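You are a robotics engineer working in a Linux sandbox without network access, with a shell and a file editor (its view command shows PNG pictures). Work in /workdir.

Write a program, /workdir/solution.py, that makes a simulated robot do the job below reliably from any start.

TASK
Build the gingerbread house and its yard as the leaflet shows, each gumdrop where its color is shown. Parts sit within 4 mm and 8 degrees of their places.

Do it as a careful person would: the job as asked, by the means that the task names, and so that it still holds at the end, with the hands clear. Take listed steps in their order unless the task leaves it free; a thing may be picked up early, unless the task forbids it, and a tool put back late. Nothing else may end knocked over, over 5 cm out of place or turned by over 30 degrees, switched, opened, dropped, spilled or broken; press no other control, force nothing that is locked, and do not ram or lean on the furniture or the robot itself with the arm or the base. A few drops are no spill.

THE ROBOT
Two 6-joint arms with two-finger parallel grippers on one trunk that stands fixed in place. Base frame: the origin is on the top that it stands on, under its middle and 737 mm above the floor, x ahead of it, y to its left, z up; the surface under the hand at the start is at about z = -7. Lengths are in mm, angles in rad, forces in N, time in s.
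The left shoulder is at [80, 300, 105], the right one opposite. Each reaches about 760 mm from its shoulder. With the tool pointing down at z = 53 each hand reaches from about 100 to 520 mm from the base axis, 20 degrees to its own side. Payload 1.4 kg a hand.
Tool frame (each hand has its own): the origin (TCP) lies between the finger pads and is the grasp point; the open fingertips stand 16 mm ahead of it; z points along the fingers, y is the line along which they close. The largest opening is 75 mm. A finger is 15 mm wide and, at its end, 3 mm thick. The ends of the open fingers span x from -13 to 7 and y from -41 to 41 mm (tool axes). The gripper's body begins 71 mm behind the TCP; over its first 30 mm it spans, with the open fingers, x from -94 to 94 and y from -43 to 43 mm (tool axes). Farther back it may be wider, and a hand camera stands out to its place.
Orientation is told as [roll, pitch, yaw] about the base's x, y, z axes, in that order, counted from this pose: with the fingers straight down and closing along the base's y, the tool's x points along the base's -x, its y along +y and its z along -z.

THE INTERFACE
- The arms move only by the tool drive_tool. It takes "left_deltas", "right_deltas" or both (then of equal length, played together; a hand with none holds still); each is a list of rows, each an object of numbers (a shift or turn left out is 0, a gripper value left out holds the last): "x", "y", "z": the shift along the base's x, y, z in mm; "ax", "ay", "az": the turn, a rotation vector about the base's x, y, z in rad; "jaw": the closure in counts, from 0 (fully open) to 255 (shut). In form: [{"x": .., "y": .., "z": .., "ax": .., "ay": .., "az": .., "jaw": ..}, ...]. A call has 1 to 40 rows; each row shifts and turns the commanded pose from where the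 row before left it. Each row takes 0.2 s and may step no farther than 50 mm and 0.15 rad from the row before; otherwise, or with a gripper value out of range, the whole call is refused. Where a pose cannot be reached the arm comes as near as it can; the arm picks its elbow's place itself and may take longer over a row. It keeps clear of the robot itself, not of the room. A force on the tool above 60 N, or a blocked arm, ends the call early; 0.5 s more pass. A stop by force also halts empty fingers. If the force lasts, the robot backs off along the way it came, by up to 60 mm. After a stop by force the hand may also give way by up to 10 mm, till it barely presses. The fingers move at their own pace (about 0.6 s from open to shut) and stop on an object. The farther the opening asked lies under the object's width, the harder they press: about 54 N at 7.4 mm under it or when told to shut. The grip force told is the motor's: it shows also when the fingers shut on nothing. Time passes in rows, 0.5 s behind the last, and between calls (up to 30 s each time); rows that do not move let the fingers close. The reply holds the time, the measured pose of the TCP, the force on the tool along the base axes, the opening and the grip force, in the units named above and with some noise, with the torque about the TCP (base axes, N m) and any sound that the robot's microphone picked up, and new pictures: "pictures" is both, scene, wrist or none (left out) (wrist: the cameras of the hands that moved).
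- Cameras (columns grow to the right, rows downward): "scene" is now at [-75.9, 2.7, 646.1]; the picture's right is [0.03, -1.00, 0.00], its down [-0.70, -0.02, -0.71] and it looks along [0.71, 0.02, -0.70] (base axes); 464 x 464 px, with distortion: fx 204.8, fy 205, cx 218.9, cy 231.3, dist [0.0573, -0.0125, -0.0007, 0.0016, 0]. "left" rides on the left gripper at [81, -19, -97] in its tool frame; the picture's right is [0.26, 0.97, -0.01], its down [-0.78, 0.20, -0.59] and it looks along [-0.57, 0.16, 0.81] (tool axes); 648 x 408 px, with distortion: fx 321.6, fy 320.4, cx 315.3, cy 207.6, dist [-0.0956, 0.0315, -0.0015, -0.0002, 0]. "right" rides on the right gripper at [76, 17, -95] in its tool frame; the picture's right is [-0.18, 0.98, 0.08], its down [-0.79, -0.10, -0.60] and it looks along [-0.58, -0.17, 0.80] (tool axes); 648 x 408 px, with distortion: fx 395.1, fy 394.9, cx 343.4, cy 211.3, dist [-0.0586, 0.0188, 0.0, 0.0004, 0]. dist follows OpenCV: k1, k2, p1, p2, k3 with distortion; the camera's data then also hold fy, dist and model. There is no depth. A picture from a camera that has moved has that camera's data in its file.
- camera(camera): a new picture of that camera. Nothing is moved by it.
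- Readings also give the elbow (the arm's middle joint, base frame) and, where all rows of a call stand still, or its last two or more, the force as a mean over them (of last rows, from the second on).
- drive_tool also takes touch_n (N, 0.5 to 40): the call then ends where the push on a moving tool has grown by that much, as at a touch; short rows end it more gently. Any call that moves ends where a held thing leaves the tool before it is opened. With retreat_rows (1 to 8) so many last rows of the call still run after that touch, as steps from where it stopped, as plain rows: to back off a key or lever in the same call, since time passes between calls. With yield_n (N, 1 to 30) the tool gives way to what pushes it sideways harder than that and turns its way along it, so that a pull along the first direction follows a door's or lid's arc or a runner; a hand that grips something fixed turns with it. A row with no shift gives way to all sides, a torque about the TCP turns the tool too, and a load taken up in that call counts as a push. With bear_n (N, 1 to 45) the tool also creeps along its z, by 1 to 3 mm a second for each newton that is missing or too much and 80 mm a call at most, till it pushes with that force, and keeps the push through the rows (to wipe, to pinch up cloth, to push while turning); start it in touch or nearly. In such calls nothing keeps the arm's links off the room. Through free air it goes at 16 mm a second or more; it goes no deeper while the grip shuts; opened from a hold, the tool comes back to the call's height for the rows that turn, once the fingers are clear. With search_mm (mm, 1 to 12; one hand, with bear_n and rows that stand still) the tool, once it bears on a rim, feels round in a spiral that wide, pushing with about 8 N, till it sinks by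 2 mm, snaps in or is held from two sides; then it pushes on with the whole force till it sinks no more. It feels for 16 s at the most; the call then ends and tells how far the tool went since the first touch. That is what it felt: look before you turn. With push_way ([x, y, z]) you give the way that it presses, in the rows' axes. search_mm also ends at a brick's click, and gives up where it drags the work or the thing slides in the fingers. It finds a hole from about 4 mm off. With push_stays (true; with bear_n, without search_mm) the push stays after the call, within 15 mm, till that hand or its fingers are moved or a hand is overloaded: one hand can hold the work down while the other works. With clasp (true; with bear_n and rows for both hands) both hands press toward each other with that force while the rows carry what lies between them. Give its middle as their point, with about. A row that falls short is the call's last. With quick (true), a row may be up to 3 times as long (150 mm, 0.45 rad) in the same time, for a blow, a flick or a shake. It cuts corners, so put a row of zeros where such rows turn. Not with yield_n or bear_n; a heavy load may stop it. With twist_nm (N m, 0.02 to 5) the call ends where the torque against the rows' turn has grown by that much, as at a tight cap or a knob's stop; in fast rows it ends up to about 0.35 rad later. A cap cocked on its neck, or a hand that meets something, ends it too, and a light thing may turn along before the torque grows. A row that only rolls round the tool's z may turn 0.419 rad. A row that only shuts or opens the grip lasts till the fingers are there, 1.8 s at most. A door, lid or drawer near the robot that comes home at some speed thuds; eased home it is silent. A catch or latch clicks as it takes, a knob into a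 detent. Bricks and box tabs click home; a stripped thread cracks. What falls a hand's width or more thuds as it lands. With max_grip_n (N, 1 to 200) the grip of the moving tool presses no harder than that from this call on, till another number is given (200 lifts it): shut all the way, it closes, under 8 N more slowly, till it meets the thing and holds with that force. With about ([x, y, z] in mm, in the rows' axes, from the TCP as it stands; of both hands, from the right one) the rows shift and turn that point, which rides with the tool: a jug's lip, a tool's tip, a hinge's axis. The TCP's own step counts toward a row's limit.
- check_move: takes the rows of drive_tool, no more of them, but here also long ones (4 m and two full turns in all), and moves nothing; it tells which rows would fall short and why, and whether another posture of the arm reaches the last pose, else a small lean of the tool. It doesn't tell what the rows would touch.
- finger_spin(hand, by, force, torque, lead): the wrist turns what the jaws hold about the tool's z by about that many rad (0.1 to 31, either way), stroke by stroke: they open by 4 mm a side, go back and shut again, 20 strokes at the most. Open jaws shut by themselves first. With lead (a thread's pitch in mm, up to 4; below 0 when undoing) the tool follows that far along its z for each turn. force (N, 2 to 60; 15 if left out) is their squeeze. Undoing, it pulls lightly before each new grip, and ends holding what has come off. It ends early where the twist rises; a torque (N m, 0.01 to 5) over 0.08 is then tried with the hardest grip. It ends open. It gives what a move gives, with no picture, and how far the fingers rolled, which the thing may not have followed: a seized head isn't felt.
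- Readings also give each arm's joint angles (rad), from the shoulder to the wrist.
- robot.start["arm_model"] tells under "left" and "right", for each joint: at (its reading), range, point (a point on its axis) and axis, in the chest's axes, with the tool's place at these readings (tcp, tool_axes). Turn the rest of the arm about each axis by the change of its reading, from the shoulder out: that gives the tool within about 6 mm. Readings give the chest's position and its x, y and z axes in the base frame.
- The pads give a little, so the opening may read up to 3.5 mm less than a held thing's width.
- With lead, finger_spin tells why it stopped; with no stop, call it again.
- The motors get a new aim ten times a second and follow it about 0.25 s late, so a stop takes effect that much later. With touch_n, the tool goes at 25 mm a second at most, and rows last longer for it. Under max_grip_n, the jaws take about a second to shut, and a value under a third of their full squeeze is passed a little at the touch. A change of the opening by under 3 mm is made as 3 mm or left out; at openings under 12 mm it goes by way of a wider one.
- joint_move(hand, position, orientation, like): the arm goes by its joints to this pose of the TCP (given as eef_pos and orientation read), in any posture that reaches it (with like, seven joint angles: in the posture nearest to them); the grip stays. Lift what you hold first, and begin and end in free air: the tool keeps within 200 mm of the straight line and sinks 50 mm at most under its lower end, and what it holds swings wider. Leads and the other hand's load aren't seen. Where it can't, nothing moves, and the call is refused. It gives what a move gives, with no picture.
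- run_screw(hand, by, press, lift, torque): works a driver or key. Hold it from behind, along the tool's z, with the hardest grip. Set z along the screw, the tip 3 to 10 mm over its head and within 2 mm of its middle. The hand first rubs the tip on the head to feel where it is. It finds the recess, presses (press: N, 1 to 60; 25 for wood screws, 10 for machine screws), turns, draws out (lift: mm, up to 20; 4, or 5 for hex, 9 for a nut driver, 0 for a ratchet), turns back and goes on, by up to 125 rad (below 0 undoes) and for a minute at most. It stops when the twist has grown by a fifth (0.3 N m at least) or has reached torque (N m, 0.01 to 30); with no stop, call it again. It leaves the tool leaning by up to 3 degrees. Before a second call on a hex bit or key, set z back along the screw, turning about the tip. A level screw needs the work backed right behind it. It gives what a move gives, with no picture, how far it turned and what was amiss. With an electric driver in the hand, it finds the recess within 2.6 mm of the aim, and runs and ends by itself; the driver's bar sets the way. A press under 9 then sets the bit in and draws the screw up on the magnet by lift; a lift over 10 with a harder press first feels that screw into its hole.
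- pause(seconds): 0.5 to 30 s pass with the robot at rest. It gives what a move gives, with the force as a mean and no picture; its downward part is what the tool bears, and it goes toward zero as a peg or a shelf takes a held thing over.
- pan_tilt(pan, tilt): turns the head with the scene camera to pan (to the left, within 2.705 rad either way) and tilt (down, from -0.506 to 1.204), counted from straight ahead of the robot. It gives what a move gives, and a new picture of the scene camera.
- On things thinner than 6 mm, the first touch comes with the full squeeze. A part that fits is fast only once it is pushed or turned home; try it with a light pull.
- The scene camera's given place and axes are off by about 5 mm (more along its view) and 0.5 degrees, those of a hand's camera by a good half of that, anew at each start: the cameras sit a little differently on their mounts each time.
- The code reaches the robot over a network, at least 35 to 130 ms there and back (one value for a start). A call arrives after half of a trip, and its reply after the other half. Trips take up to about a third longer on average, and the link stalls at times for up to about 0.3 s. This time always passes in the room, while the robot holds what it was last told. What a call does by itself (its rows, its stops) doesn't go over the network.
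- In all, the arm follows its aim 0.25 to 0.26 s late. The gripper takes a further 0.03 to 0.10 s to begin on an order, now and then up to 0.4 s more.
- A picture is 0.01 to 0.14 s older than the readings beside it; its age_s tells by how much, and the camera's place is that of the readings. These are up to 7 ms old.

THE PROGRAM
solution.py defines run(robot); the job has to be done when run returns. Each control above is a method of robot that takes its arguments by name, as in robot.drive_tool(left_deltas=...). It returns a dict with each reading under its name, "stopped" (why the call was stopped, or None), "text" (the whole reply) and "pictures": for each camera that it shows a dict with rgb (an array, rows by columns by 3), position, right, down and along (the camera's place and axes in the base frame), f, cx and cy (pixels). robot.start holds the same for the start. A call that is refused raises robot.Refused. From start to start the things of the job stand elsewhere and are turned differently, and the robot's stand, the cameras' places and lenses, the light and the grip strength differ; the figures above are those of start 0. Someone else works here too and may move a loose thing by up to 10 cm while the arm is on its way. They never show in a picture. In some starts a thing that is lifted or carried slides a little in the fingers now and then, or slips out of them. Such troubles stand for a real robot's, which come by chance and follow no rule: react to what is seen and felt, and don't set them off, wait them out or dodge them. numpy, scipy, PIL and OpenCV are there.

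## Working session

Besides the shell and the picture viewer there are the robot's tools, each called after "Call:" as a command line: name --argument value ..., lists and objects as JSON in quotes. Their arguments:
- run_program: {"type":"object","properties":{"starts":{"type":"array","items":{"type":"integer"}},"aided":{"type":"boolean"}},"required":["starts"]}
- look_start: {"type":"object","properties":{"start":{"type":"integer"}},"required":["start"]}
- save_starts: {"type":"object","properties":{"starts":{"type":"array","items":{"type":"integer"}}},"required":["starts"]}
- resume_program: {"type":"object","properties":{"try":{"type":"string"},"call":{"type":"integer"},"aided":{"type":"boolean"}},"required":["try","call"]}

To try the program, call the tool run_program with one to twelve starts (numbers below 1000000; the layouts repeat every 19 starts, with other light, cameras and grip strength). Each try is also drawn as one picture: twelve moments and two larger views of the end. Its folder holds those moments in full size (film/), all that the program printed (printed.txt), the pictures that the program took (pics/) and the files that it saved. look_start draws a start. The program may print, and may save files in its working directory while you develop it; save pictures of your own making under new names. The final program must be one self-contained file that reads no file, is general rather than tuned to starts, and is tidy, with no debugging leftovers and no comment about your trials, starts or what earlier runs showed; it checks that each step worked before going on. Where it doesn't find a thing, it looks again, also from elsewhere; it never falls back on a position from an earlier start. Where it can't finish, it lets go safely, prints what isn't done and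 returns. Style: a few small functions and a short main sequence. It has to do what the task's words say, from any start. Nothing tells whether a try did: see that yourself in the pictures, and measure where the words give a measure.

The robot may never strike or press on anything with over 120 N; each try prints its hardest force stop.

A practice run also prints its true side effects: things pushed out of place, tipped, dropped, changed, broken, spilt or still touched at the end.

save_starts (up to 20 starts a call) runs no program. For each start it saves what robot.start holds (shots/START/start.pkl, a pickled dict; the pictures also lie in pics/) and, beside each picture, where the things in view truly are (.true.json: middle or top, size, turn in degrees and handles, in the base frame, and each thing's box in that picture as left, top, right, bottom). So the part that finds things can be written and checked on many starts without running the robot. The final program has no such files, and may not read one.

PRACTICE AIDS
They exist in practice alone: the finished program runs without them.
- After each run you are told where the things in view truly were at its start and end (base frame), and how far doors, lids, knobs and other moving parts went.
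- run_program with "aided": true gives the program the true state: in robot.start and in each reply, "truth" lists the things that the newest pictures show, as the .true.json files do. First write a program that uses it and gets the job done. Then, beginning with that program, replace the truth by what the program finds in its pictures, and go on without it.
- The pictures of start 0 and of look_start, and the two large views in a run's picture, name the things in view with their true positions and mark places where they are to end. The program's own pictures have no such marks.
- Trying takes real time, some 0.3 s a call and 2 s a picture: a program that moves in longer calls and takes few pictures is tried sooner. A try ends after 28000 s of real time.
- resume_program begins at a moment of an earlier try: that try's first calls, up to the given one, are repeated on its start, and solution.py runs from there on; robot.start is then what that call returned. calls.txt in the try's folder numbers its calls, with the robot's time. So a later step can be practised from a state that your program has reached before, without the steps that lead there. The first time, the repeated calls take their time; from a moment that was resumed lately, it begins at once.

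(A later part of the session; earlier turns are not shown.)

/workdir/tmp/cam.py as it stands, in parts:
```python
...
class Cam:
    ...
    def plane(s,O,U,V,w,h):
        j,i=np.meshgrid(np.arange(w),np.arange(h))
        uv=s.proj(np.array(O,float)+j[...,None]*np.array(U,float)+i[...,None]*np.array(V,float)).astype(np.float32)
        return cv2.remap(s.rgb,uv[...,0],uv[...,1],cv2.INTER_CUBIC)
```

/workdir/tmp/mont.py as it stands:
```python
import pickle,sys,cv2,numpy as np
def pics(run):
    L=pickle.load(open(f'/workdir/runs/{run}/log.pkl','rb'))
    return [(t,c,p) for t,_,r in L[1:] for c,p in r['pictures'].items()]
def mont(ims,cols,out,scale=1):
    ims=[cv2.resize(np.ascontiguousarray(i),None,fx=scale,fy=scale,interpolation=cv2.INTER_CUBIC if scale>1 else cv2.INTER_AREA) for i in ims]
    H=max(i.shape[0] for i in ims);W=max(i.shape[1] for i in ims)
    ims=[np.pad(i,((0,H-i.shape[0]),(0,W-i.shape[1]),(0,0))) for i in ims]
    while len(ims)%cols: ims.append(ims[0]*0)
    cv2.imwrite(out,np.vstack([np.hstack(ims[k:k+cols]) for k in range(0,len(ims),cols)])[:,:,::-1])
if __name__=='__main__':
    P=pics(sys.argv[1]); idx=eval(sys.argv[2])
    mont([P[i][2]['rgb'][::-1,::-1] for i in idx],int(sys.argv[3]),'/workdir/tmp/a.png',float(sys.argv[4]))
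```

View /workdir/tmp/a.png

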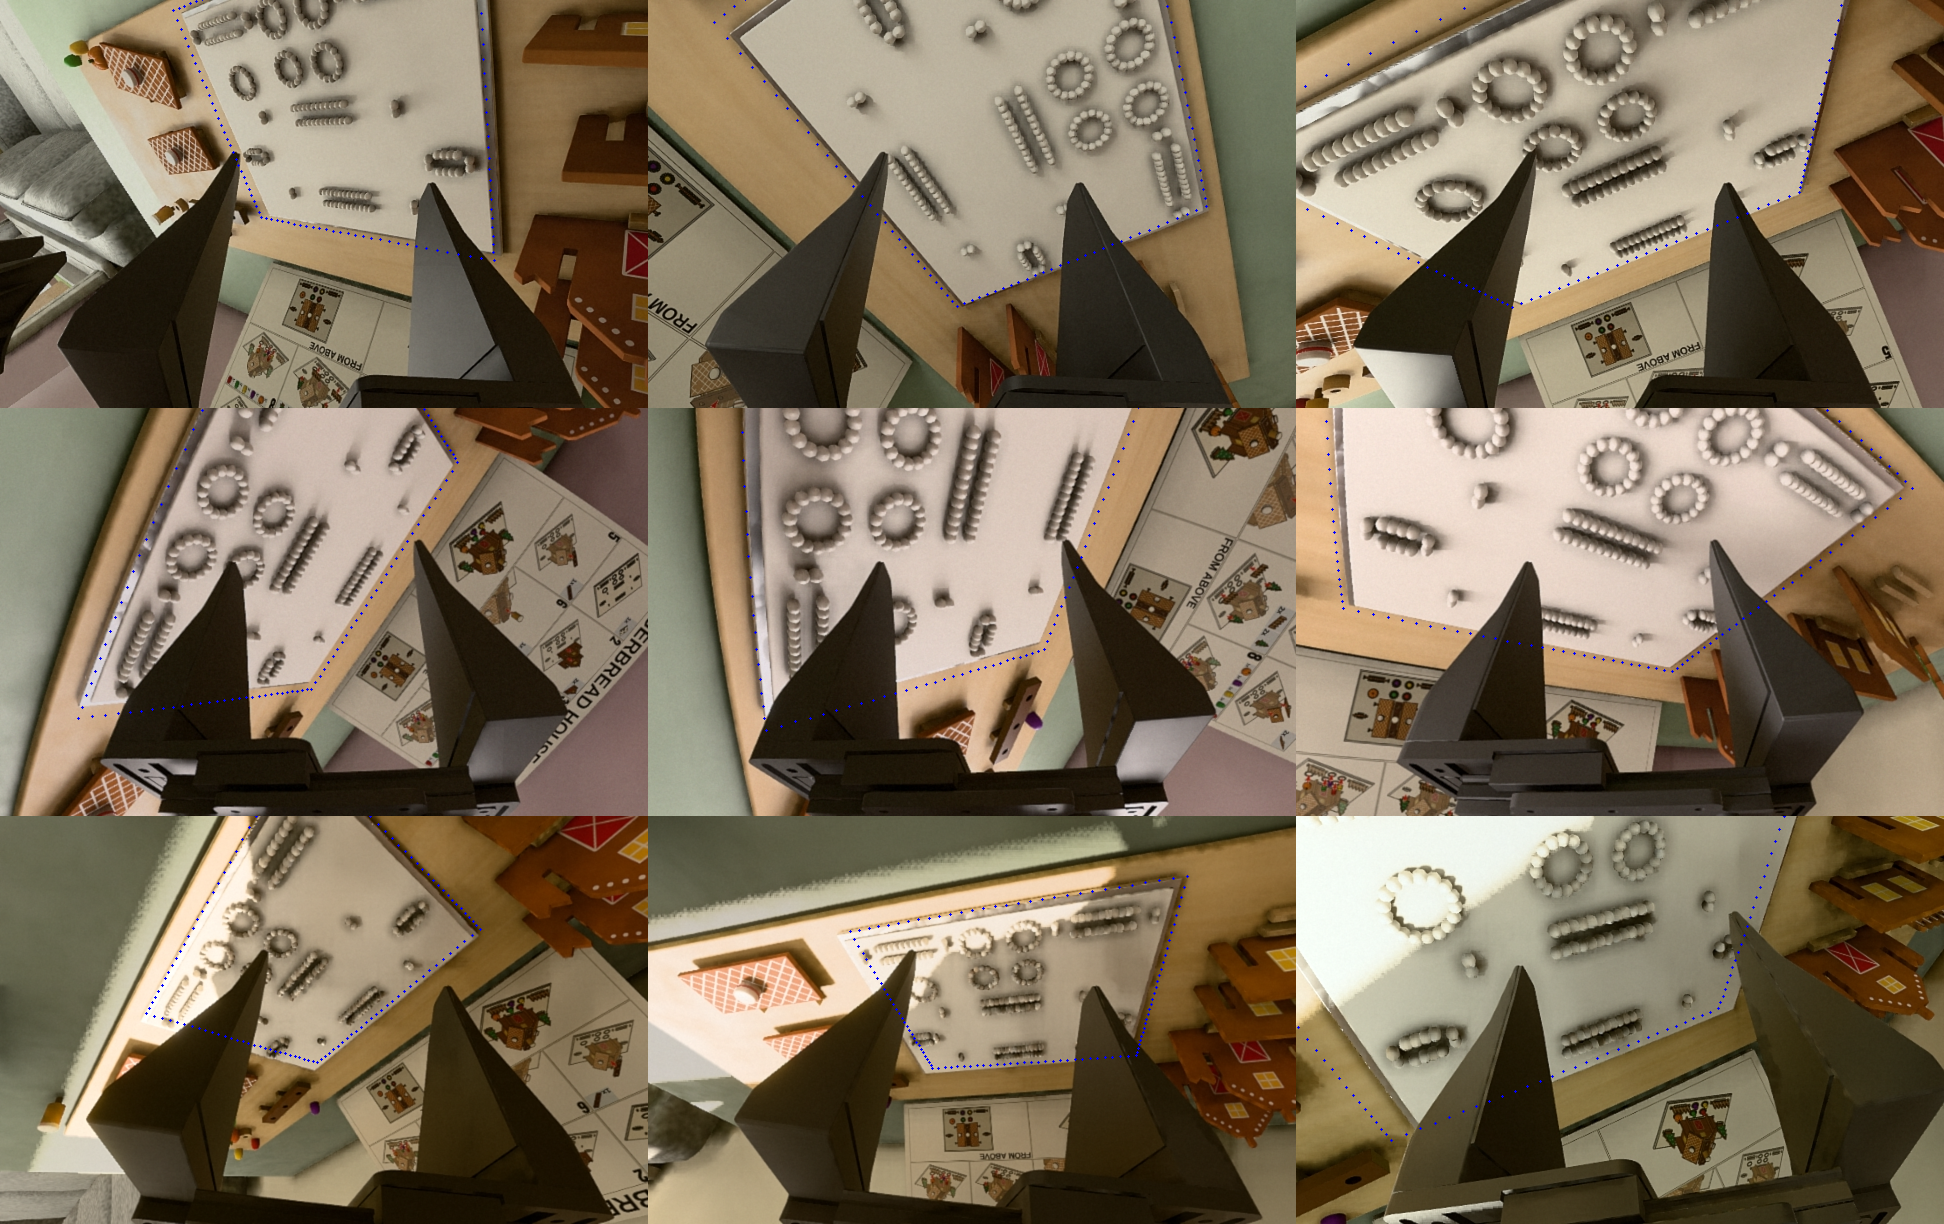

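```bash
cd /workdir; python3 - <<'E'
import sys; sys.path.insert(0,'/workdir/tmp')
from cam import *; from mont import *
P=pics('006_start21')
for i,p in enumerate(P):
    c=Cam(p[2]); 
    d=c.C-[328,-10,16]
    if d[2]/np.linalg.norm(d)>0.9: print(i,d.round(),c.R[2].round(2))
a=P[9][2]['rgb'][0:240,0:400]; b=P[40][2]['rgb'][0:240,60:460]
mont([a,b],2,'/workdir/tmp/a.png',2.4)
E
```

```text
2 [-100.    6.  268.] [ 0.48  0.07 -0.88]
3 [-32.   5. 218.] [ 0.18  0.01 -0.98]
5 [-15. -93. 225.] [ 0.19  0.53 -0.82]
11 [-41.  -5. 188.] [ 0.18  0.14 -0.97]
12 [-60. -54. 244.] [ 0.42  0.4  -0.82]
21 [ -6.  46. 222.] [ 0.2   0.03 -0.98]
34 [-77. -17. 305.] [ 0.28  0.04 -0.96]
36 [ 15. -91. 294.] [-0.09  0.27 -0.96]
39 [-30. -56. 167.] [ 0.42  0.41 -0.81]
```

View /workdir/tmp/a.png

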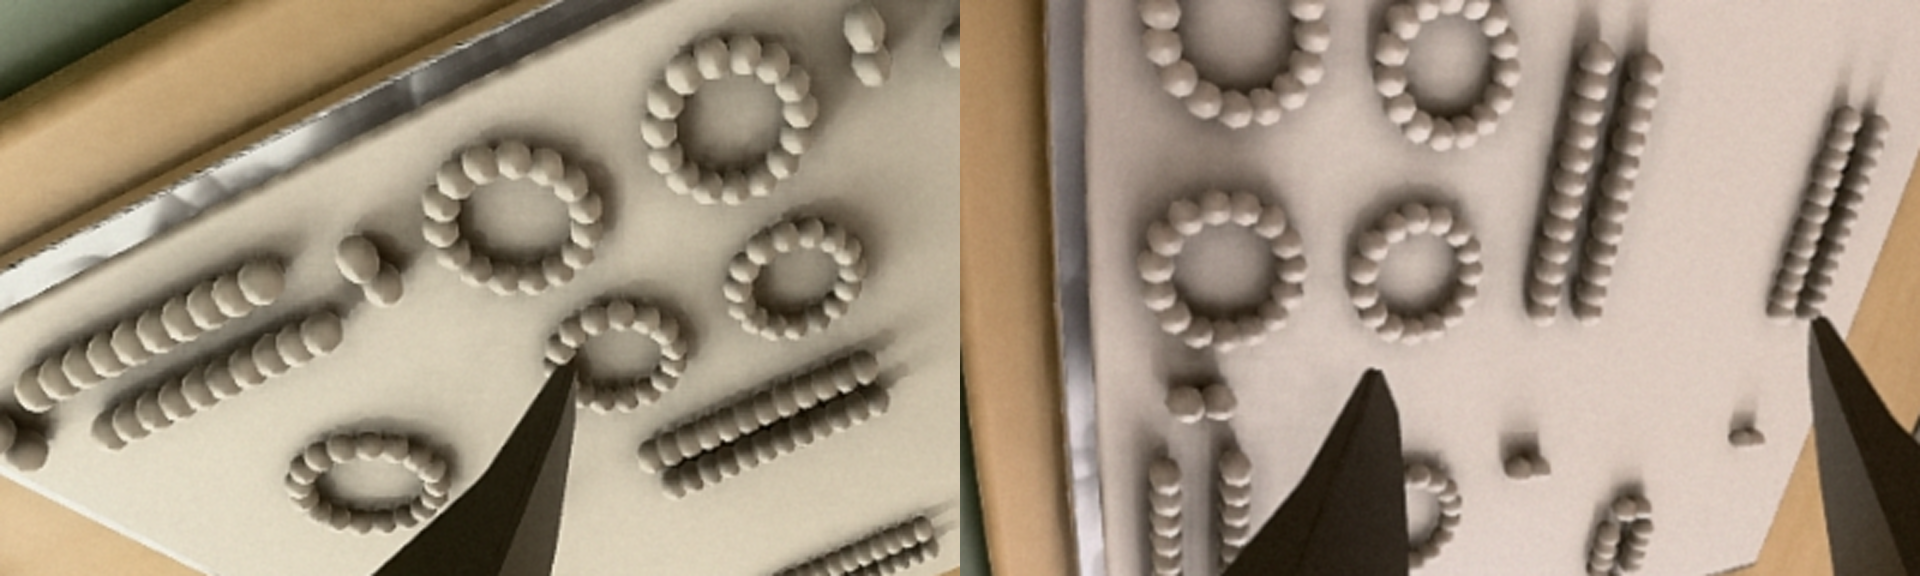

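```bash
cd /workdir; cat > tmp/grid.py <<'E'
import cv2,numpy as np
def grid(im,x0,y0,k,step=10,sx=1,sy=1,lab=20):
    """im px (j,i) ~ (x0+sx*j/k, y0+sy*i/k)"""
    im=np.ascontiguousarray(im); o=im.copy(); H,W=im.shape[:2]
    for v in range(-1000,1000,step):
        j=int(round((v-x0)*k*sx)); i=int(round((v-y0)*k*sy))
        if 0<=j<W: cv2.line(o,(j,0),(j,H),(0,80,255),1)
        if 0<=i<H: cv2.line(o,(0,i),(W,i),(0,80,255),1)
    im=cv2.addWeighted(im,.75,o,.25,0)
    for v in range(-1000,1000,lab):
        j=int(round((v-x0)*k*sx)); i=int(round((v-y0)*k*sy))
        if 0<=j<W: cv2.putText(im,str(v),(j-8,12),0,.4,(0,0,255),1)
        if 0<=i<H: cv2.putText(im,str(v),(0,i+4),0,.4,(0,0,255),1)
    return im
E
python3 - <<'E'
import sys; sys.path.insert(0,'/workdir/tmp')
from cam import *; from mont import *; from grid import *
P=pics('006_start21')
c,s=np.cos(np.radians(3)),np.sin(np.radians(3)); U=np.array([c,s,0]);V=np.array([-s,c,0]); k=3
ims=[]
for i in (21,34):
    cam=Cam(P[i][2]); ims.append(grid(cam.plane(np.array([328,-10,18])+140*U+155*V,-V/k,-U/k,310*k,280*k),155,140,k,10,-1,-1))
mont(ims,2,'/workdir/tmp/a.png')
E
```

```text
(no output)
```

View /workdir/tmp/a.png

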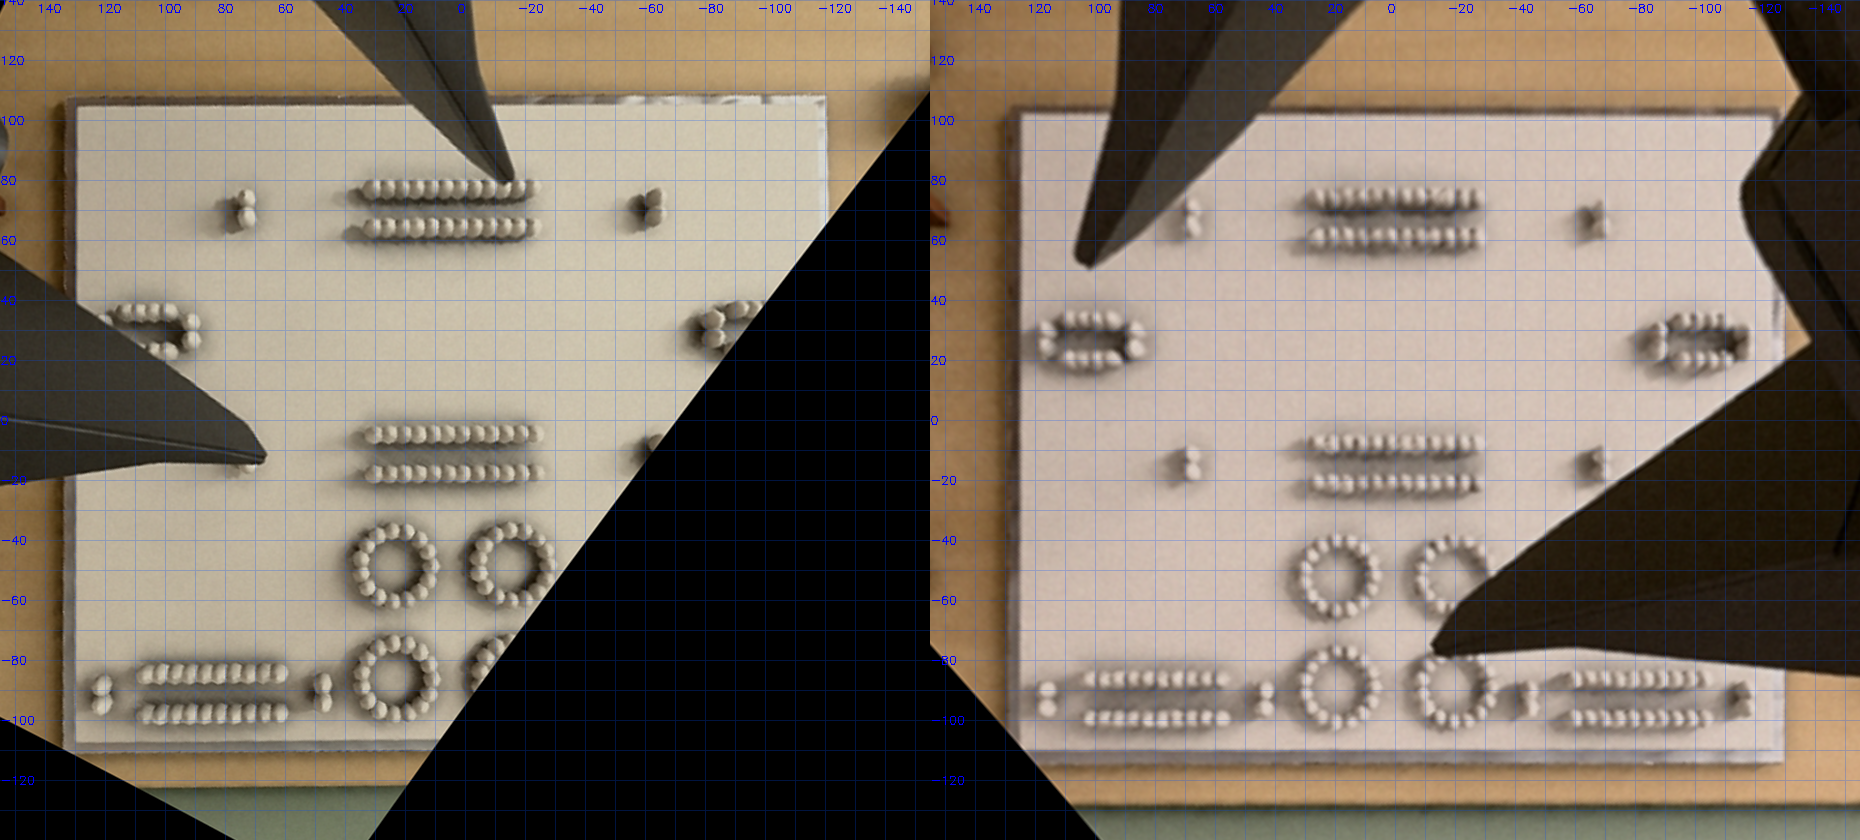

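```bash
cd /workdir; mkdir -p dev; cat > dev/core.py <<'E'
import numpy as np,cv2,pickle,sys
sys.path.insert(0,'/workdir/tmp')
from scipy.spatial.transform import Rotation as Ro
from mont import mont
np.set_printoptions(precision=2,suppress=True,linewidth=170)
def rot(v): return cv2.Rodrigues(np.array(v,float))[0]
def pose(p=(0,0,0),v=(0,0,0)):
    T=np.eye(4); T[:3,:3]=rot(v) if np.ndim(v)==1 else v; T[:3,3]=p; return T
inv=np.linalg.inv
def app(T,P): return np.asarray(P)@T[:3,:3].T+T[:3,3]
def vec(T): return np.r_[T[:3,3],Ro.from_matrix(T[:3,:3]).as_rotvec()]
def unit(v): return v/(np.linalg.norm(v,axis=-1,keepdims=True)+1e-12)
class View:
    def __init__(s,p):
        s.rgb=p['rgb']; u,_,v=np.linalg.svd(np.array([p['right'],p['down'],p['along']],float).T)
        s.T=pose(p['position'],u@v); s.read=s.T.copy()
        s.f=np.array([p['f'],p['fy']]); s.c=np.array([p['cx'],p['cy']]); s.D=np.array(p['dist'],float)
        s.log=np.log(cv2.GaussianBlur(s.rgb.astype(np.float32),(0,0),0.7)+10)
        s.free=np.ones(s.rgb.shape[:2],np.uint8)
    def pix(s,Q):
        z=np.maximum(Q[...,2],1); x,y=Q[...,0]/z,Q[...,1]/z; r=np.minimum(x*x+y*y,3); k1,k2,p1,p2,k3=s.D
        g=1+k1*r+k2*r*r
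        return np.stack([x*g+2*p1*x*y+p2*(r+2*x*x),y*g+p1*(r+2*y*y)+2*p2*x*y],-1)*s.f+s.c
    def proj(s,P): return s.pix(app(inv(s.T),P))
    def ray(s,uv):
        K=np.array([[s.f[0],0,s.c[0]],[0,s.f[1],s.c[1]],[0,0,1]])
        n=cv2.undistortPoints(np.asarray(uv,float).reshape(-1,1,2),K,s.D).reshape(-1,2)
        return np.c_[n,np.ones(len(n))]@s.T[:3,:3].T
    def plane(s,O,U,V,w,h):
        j,i=np.meshgrid(np.arange(w),np.arange(h))
        uv=s.proj(np.array(O,float)+j[...,None]*np.array(U,float)+i[...,None]*np.array(V,float)).astype(np.float32)
        return cv2.remap(s.rgb,uv[...,0],uv[...,1],cv2.INTER_CUBIC)
def samp(im,uv,mode=cv2.INTER_LINEAR,border=cv2.BORDER_CONSTANT):
    uv=np.asarray(uv,np.float32); sh=uv.shape[:-1]
    o=cv2.remap(im,uv.reshape(sh[0],-1,2),None,mode,borderMode=border)
    return o.reshape(sh+im.shape[2:])
TS=np.arange(-10,10.01,.5)
def profile(v,uv,n):
    tg=n[:,::-1]*[1,-1]
    I=sum(samp(v.log,uv[:,None]+tg[:,None]*o+TS[:,None]*n[:,None],border=cv2.BORDER_REPLICATE) for o in (-1,0,1))/3
    return np.gradient(I,.5,axis=1)
def shift(E,d,sig):
    W=E*np.exp(-.5*((TS-d[:,None])/sig)**2); w=W.sum(1)+1e-9
    return (W*TS).sum(1)/w,w/sig/5
def peaks(g,g0=.03):
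    e=g/(g+g0); pk=(g>=np.roll(g,1,1))&(g>=np.roll(g,-1,1)); pk[:,[0,-1]]=0
    return cv2.GaussianBlur((e*e*pk).astype(np.float32),(5,1),.8)*5
def load(run):
    L=pickle.load(open(f'/workdir/runs/{run}/log.pkl','rb')); out=[]; last=None
    for t,cmd,r in L:
        if 'time' in r: last=r
        for c,p in r['pictures'].items():
            v=View(p); v.hand=c; v.tag=t; v.r=last; v.truth=r.get('truth'); v.cmd=cmd; out.append(v)
    return out
def dots(im,uv,k=1,col=(0,0,255)):
    for u in uv:
        if abs(u).max()<3000: cv2.circle(im,tuple(np.round(((u+.5)*k-.5)*16).astype(int).tolist()),12,col,-1,cv2.LINE_AA,4)
    return im
def big(v,k): return cv2.resize(v.rgb,None,fx=k,fy=k,interpolation=cv2.INTER_CUBIC)
E
cat > dev/cakefit.py <<'E'
from core import *
PAR=dict(gb=72.5,gf=-9,row=6.6,gl=26,gs=68,st=3,tx=32,ty=101,tl=7,ts=15,r1=-47,r2=-84,ry=19,rr=11.5,fx=-87.5,fy=79,fl=22,fs=36.5,px=-42,py=-79,pr=13.5,
  ra=3,rc=4.5,rz=2.5,qa=2.7,qc=3.5,qz=1.5,sx=106)
def beads(p):
    B=[]
    for x,y,l,n,s in [(p['gb'],0,p['gl'],12,p['gs']),(p['gf'],0,p['gl'],12,p['gs'])]+[(p['tx'],k*p['ty'],p['tl'],4,p['ts']) for k in (1,-1)]+[(p['fx'],k*p['fy'],p['fl'],10,p['fs']) for k in (1,-1)]:
        g=len(B)
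        for k in (1,-1):
            B+=[(x+k*p['row'],y+t,p['rz'],p['ra'],p['rc'],g) for t in np.linspace(-l,l,n)]+[(x+j*p['st'],y+k*s,p['rz'],p['ra'],p['rc'],g) for j in (1,-1)]
    for x,y,r,n in [(x,k*p['ry'],p['rr'],15) for x in (p['r1'],p['r2']) for k in (1,-1)]+[(p['px'],p['py'],p['pr'],NP)]:
        g=len(B)
        B+=[(x+r*np.sin(a),y-r*np.cos(a),p['qz'],p['qa'],p['qc'],g) for a in np.arange(n)*2*np.pi/n]
    return np.array(B)
NP=17
def contour(p,eye):
    B=beads(p); c=B[:,:3]; S=B[:,[3,3,4]]
    d=unit((eye-c)/S); a=unit(np.cross(d,[0.3,0.1,0.])); b=np.cross(d,a)
    ang=np.arange(10)*np.pi/5
    o=(a[:,None]*np.cos(ang)[:,None]+b[:,None]*np.sin(ang)[:,None]); t=(-a[:,None]*np.sin(ang)[:,None]+b[:,None]*np.cos(ang)[:,None])
    P=(c[:,None]+o*S[:,None]).reshape(-1,3); T=(t*S[:,None]).reshape(-1,3); G=np.repeat(B[:,5],10)
    Q=np.array([[p['sx']*i,125*j,0] for i,j in ((1,1),(1,-1),(-1,-1),(-1,1),(1,1))])
    for k,(u,w) in enumerate(zip(Q,Q[1:])):
        P=np.r_[P,np.linspace(u,w,62)[1:-1]]; T=np.r_[T,np.tile(w-u,(60,1))]; G=np.r_[G,[-1-k]*60]
    return P,unit(T),G
def visible(p,eye,P,G):
    B=beads(p); c=B[:,:3]; S=B[:,[3,3,4]]
    ok=(P[:,2]>0.7)|(G<0)
    for g in np.unique(B[:,5]):
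        i=np.where(G==g)[0]; j=B[:,5]==g
        o=(P[i,None]-c[j])/S[j]; d=unit((eye-P[i])[:,None]/S[j]); t=np.maximum(-(o*d).sum(-1),0)
        ok[i]&=(np.linalg.norm(o+t[...,None]*d,axis=-1)>0.99).all(1)
    for k,(ax,sg,l) in enumerate(((0,1,p['sx']),(1,-1,125),(0,-1,p['sx']),(1,1,125))):
        if eye[ax]*sg>l: ok[G==-1-k]=False
    return ok
def setup(v,p):
    eye=v.T[:3,3]; P,T,G=contour(p,eye); uv=v.proj(P); ok=visible(p,eye,P,G)&(samp(v.free,uv,cv2.INTER_NEAREST)>0)
    n=unit(v.proj(P+T*.1)-uv)[:,::-1]*[1,-1]
    return P[ok],uv[ok],n[ok],G[ok],ok
def jac(v,P):
    uv=v.proj(P); J=[]
    for k in range(6):
        d=np.zeros(6); d[k]=1e-2 if k<3 else 1e-4
        J.append((v.pix(app(inv(v.T@pose(d[:3],d[3:])),P))-uv)/d[k])
    return np.stack(J,-1)
def coarse(v,p,W,st,groups):
    g=v.log.mean(2); g=cv2.GaussianBlur(g,(0,0),.5*st); gr=np.dstack([cv2.Sobel(g,-1,1,0),cv2.Sobel(g,-1,0,1)])/8
    m=np.linalg.norm(gr,axis=2,keepdims=True); gr=gr/(m+.03)*v.free[...,None]
    P,uv,n,G,_=setup(v,p)
    if not groups: P,uv,n,G=P[::2],uv[::2],n[::2],G[::2]
    sh=np.mgrid[-W:W+1:st,-W:W+1:st].reshape(2,-1).T
    S=(samp(gr,uv[:,None]+sh)*n[:,None]).sum(-1)**2
    J=jac(v,P); tg=np.zeros((len(P),2)); w=np.ones(len(P))
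    if not groups: tg[:]=sh[S.sum(0).argmax()]
    else:
        for k in np.unique(G): tg[G==k]=sh[(S[G==k].mean(0)*(1-.2*(sh**2).sum(1)/W**2)).argmax()]
        w[G<0]=0
    pr=np.diag(1/np.array([6,6,6,.06,.06,.06])**2)*20; w0=w
    for it in range(6):
        d=np.linalg.solve(np.einsum('n,nai,naj->ij',w,J,J)+pr,np.einsum('n,nai,na->i',w,J,tg))
        w=w0/(1+((J@d-tg)**2).sum(1)/2)
    v.T=v.T@pose(d[:3],d[3:])
def refine(v,p,sigs=(2,1.5,1,1,.8,.8)):
    P,uv,n,G,ok=setup(v,p); E=peaks(np.abs(profile(v,uv,n).mean(-1)))
    J=np.einsum('nai,na->ni',jac(v,P),n); d=np.zeros(6)
    for s in sigs:
      for _ in range(3):
        t,w=shift(E,J@d,s); d=np.linalg.solve(J.T@(J*w[:,None])+np.diag(1/np.array([6,6,6,.06,.06,.06])**2),J.T@(w*t))
    T0=v.T; v.T=v.T@pose(d[:3],d[3:]); v.score=w.mean()
    return T0,ok,uv,n,t,w,J
def fingers(V):
    for h in ('left','right'):
        W=[v for v in V if v.hand==h]
        m=np.percentile([v.rgb[...,0] for v in W],75,axis=0)<115
        m=cv2.dilate(m.astype(np.uint8),np.ones((11,11)))
        for v in W: v.free=1-m
def getrun(run,C,yaw,s):
    V=[v for v in load(run) if v.tag=='cake']; fingers(V)
    W=pose(C,[0,0,np.radians(yaw)])
    for v in V: v.T=inv(W)@v.read; v.T[:3,3]/=s; v.s=s; v.W=W; v.run=run
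    return V
if __name__=='__main__':
    V=getrun('006_start21',[328,-10,15],3,267/258)+getrun('006_start8',[286,-1,16],1,263/258)
    p=dict(PAR)
    for v in V:
        coarse(v,p,44,2,False); coarse(v,p,12,1,True); coarse(v,p,5,1,True); refine(v,p)
    print(np.array([v.score for v in V]))
    for it in range(14):
        H=np.eye(len(p))*30; b=np.zeros(len(p))
        for v in V:
            if it in(3,7): coarse(v,p,6,1,True)
            T0,ok,uv,n,t,w,J=refine(v,p,(2,1.5) if it<4 else (1.2,.8)); T1=v.T; v.T=T0
            Js=np.stack([((v.proj(contour({**p,k:p[k]+.01},T0[:3,3])[0][ok])-uv)*n).sum(1)/.01 for k in p],1); v.T=T1
            A=np.c_[Js,t]; A=A-J@np.linalg.solve(J.T@(J*w[:,None]),J.T@(A*w[:,None]))
            H+=A[:,:-1].T@(A[:,:-1]*w[:,None]); b+=A[:,:-1].T@(A[:,-1]*w)
        d=np.linalg.solve(H,b)*2
        p={k:p[k]+x for k,x in zip(p,d)}
    print({k:round(float(x),2) for k,x in p.items()},abs(d).max()); print(np.array([v.score for v in V]))
    pickle.dump((p,[v.T for v in V]),open('cake.pkl','wb'))
    mont([dots(big(V[i],3),setup(V[i],p)[1],3)[:700] for i in (9,39)],1,'/workdir/tmp/a.png')
E
cd dev; time python3 cakefit.py
```

```text
[0.43 0.52 0.45 0.39 0.54 0.48 0.46 0.48 0.46 0.38 0.44 0.37 0.48 0.53 0.48 0.53 0.49 0.48 0.52 0.54 0.48 0.36 0.46 0.52 0.48 0.46 0.46 0.57 0.52 0.48 0.44 0.45 0.26
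 0.44 0.39 0.36 0.44 0.41 0.45 0.47 0.43 0.34 0.43 0.39 0.4  0.31 0.48 0.39 0.33 0.35 0.4  0.43 0.38 0.35 0.37 0.48 0.49 0.34 0.46 0.39 0.34 0.36 0.34 0.39 0.28 0.33
 0.44 0.29 0.36 0.42 0.32 0.35 0.26 0.34 0.28 0.34 0.32 0.39 0.36 0.33 0.35 0.31 0.3  0.38 0.42 0.41 0.31 0.31 0.31 0.32 0.5  0.4  0.51 0.35 0.29 0.56 0.35 0.39 0.41
 0.51 0.32 0.39 0.53 0.55 0.55 0.45 0.55 0.42 0.38 0.29 0.36 0.5  0.56 0.48 0.54 0.5  0.59 0.33 0.44 0.37]
{'gb': 69.33, 'gf': -11.64, 'row': 6.35, 'gl': 25.88, 'gs': 67.43, 'st': 2.86, 'tx': 28.82, 'ty': 100.22, 'tl': 6.91, 'ts': 14.3, 'r1': -48.23, 'r2': -84.87, 'ry': 19.27, 'rr': 11.49, 'fx': -88.76, 'fy': 78.96, 'fl': 21.13, 'fs': 35.63, 'px': -43.47, 'py': -78.95, 'pr': 12.92, 'ra': 2.99, 'rc': 3.75, 'rz': 3.56, 'qa': 2.58, 'qc': 0.16, 'qz': 2.6, 'sx': 105.76} 0.21110034974708936
[0.53 0.6  0.62 0.54 0.59 0.6  0.61 0.58 0.57 0.33 0.44 0.63 0.64 0.56 0.52 0.58 0.61 0.6  0.58 0.51 0.6  0.4  0.61 0.58 0.52 0.6  0.6  0.58 0.55 0.6  0.48 0.41 0.3
 0.41 0.41 0.52 0.48 0.39 0.51 0.57 0.53 0.34 0.49 0.5  0.42 0.37 0.54 0.36 0.33 0.34 0.52 0.5  0.34 0.34 0.37 0.56 0.58 0.49 0.46 0.38 0.37 0.45 0.65 0.58 0.33 0.41
 0.59 0.26 0.6  0.61 0.34 0.34 0.25 0.35 0.32 0.67 0.35 0.52 0.49 0.37 0.57 0.3  0.42 0.43 0.63 0.61 0.63 0.38 0.34 0.32 0.63 0.44 0.67 0.61 0.32 0.69 0.34 0.68 0.38
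 0.68 0.31 0.41 0.7  0.69 0.67 0.63 0.64 0.45 0.38 0.29 0.41 0.64 0.66 0.66 0.71 0.65 0.68 0.66 0.69 0.66]
real	1m16.591s
user	1m49.364s
sys	0m0.829s
```

View /workdir/tmp/a.png

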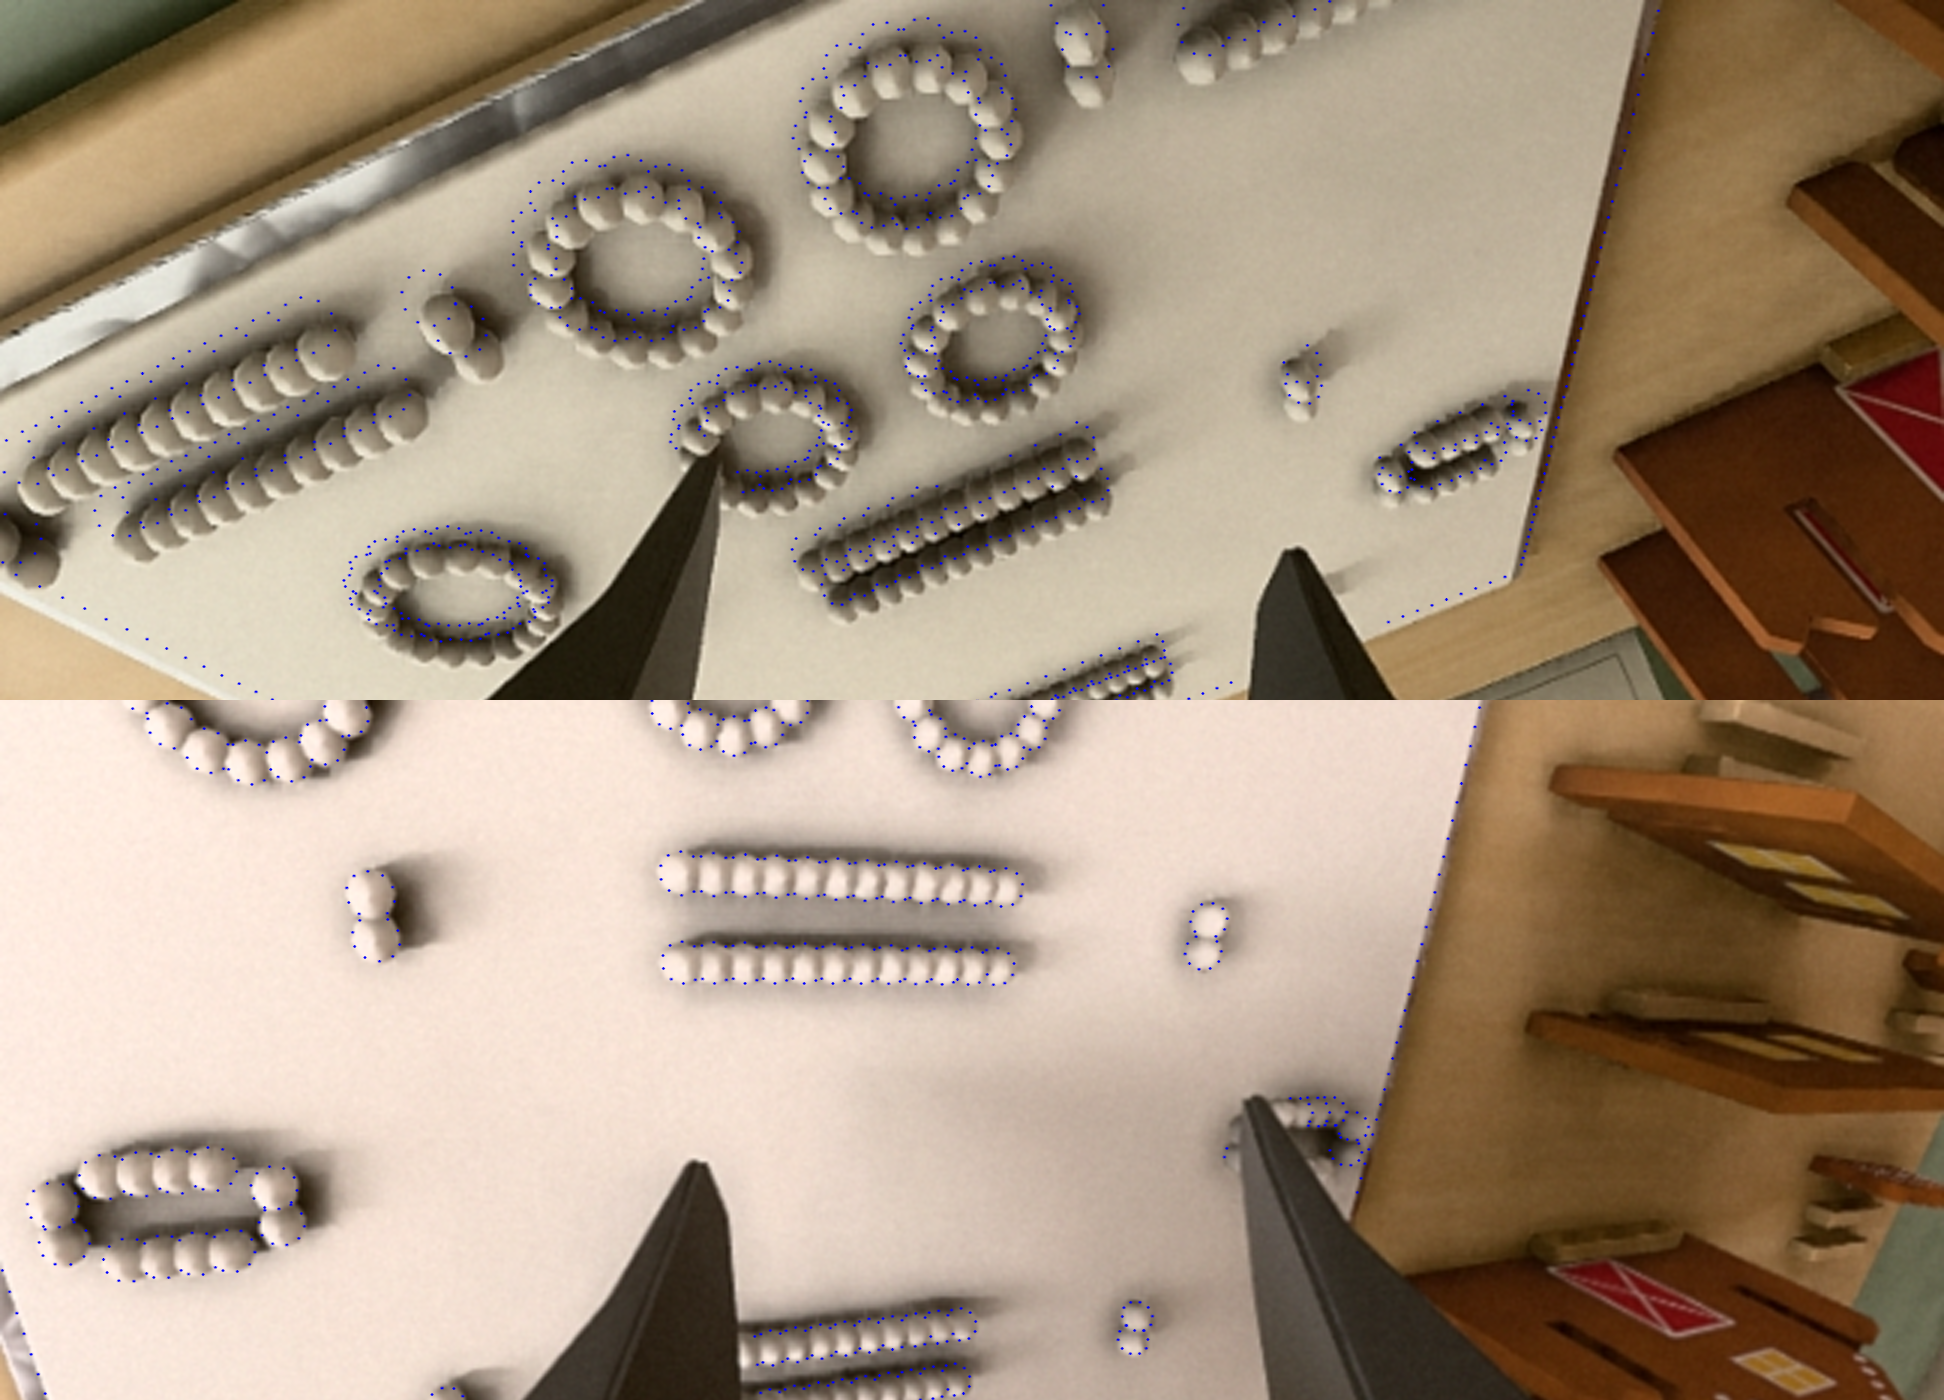

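```bash
cd /workdir/dev; python3 - <<'E'
s=open('cakefit.py').read()
a=s.index('def coarse'); b=s.index('def refine')
s=s[:a]+'''def template(p,eye):
    B=beads(p); out=[]
    for g in np.unique(B[:,5]):
        b=B[B[:,5]==g]; lo=b[:,:2].min(0)-12; hi=b[:,:2].max(0)+12
        P=np.mgrid[lo[0]:hi[0]:2,lo[1]:hi[1]:2,0:1].reshape(3,-1).T
        D=np.linalg.norm(P[:,None,:2]-b[:,:2],axis=2); k=D.min(1)<12; P,D=P[k],D[k]
        val=1-.7*np.tanh(.5*np.exp(-D**2/50).sum(1))
        S=b[:,[3,3,4]]; o=(P[:,None]-b[:,:3])/S; d=unit((eye-P)[:,None]/S); t=-(o*d).sum(-1); q=1-(o*o).sum(-1)+t*t
        z=np.where(q>0,(t+np.sqrt(abs(q)))*d[...,2]*S[:,2]/(b[:,2]+b[:,4]),0).max(1)
        val=np.where(z>0,.25+.7*z*z,val)
        out.append((P,val))
    return out
def coarse(v,p,W,st,groups):
    g=cv2.GaussianBlur(v.log.mean(2),(0,0),.7*st)
    sh=np.mgrid[-W:W+1:st,-W:W+1:st].reshape(2,-1).T; S=[];C=[];w=[]
    for P,val in template(p,v.T[:3,3]):
        uv=v.proj(P); k=samp(v.free,uv,cv2.INTER_NEAREST)>0
        if k.sum()<120: continue
        uv,val=uv[k],val[k]; I=samp(g,uv[:,None]+sh,border=cv2.BORDER_REPLICATE); I-=I.mean(0); val=unit(val-val.mean())
        S.append(val@I/np.sqrt((I*I).sum(0)+len(val)*.03**2)); C.append(P[k].mean(0)); w.append(min(1,k.sum()/400))
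    S,C,w=np.array(S),np.array(C),np.array(w); J=jac(v,C)
    if not groups:
        m=int(np.sqrt(len(sh))); S=np.array([cv2.dilate(s.reshape(m,m),np.ones((3,3))).ravel() for s in S])+S*.3
        tg=np.tile(sh[(w@S).argmax()],(len(C),1))
    else: tg=sh[S.argmax(1)]; w=w*np.maximum(S.max(1),0)**2; v.ncc=S.max(1)
    pr=np.diag(1/np.array([6,6,6,.06,.06,.06])**2)*.5; w0=w
    for it in range(6):
        d=np.linalg.solve(np.einsum('n,nai,naj->ij',w,J,J)+pr,np.einsum('n,nai,na->i',w,J,tg))
        w=w0/(1+((J@d-tg)**2).sum(1)/4)
    v.T=v.T@pose(d[:3],d[3:])
'''+s[b:]
s=s.replace("gb=72.5,gf=-9,row=6.6,gl=26,gs=68,st=3,tx=32,ty=101,tl=7,ts=15,r1=-47,r2=-84,ry=19,rr=11.5,fx=-87.5,fy=79,fl=22,fs=36.5,px=-42,py=-79,pr=13.5","gb=69.3,gf=-11.6,row=6.4,gl=26,gs=67.4,st=2.9,tx=28.8,ty=100.2,tl=7,ts=14.5,r1=-48.2,r2=-84.9,ry=19.3,rr=11.5,fx=-88.8,fy=79,fl=21.3,fs=35.7,px=-43.5,py=-79,pr=13").replace("ra=3,rc=4.5,rz=2.5,qa=2.7,qc=3.5,qz=1.5","ra=3,rc=4,rz=3.5,qa=2.6,qc=3,qz=2.5")
s=s.replace("coarse(v,p,44,2,False); coarse(v,p,12,1,True)","coarse(v,p,48,3,False); coarse(v,p,16,2,True)").replace("d=np.linalg.solve(H,b)*2","d=np.linalg.solve(H,b)*1.5")
s=s.replace("    print(np.array([v.score for v in V]))\n    for it","    print(np.percentile(np.concatenate([v.ncc for v in V]),[2,10,50,90]))\n    for it").replace("for i in (9,39)],1","for i in (9,)],1")
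open('cakefit.py','w').write(s)
E
time python3 cakefit.py
```

```text
[0.42 0.54 0.71 0.82]
{'gb': 69.32, 'gf': -11.64, 'row': 6.35, 'gl': 25.94, 'gs': 67.41, 'st': 2.89, 'tx': 28.83, 'ty': 100.22, 'tl': 6.88, 'ts': 14.34, 'r1': -48.23, 'r2': -84.84, 'ry': 19.25, 'rr': 11.49, 'fx': -88.71, 'fy': 78.94, 'fl': 21.17, 'fs': 35.65, 'px': -43.45, 'py': -78.88, 'pr': 12.91, 'ra': 3.01, 'rc': 3.97, 'rz': 3.66, 'qa': 2.6, 'qc': 0.04, 'qz': 2.9, 'sx': 105.76} 0.09551262425711902
[0.53 0.6  0.62 0.63 0.59 0.6  0.62 0.59 0.57 0.58 0.59 0.63 0.64 0.55 0.54 0.58 0.62 0.61 0.58 0.57 0.6  0.64 0.61 0.58 0.58 0.61 0.6  0.59 0.55 0.61 0.48 0.51 0.54
 0.55 0.45 0.51 0.37 0.49 0.51 0.4  0.54 0.34 0.48 0.5  0.52 0.51 0.54 0.47 0.53 0.53 0.52 0.5  0.53 0.49 0.53 0.55 0.43 0.5  0.5  0.47 0.54 0.56 0.65 0.58 0.64 0.57
 0.59 0.6  0.62 0.61 0.55 0.58 0.56 0.61 0.64 0.67 0.54 0.52 0.58 0.59 0.58 0.57 0.59 0.55 0.64 0.63 0.64 0.59 0.54 0.6  0.62 0.64 0.67 0.62 0.63 0.7  0.64 0.68 0.64
 0.68 0.62 0.63 0.71 0.7  0.67 0.64 0.64 0.6  0.76 0.61 0.71 0.65 0.66 0.67 0.71 0.65 0.68 0.67 0.7  0.67]
real	1m19.880s
user	2m28.489s
sys	0m0.453s
```

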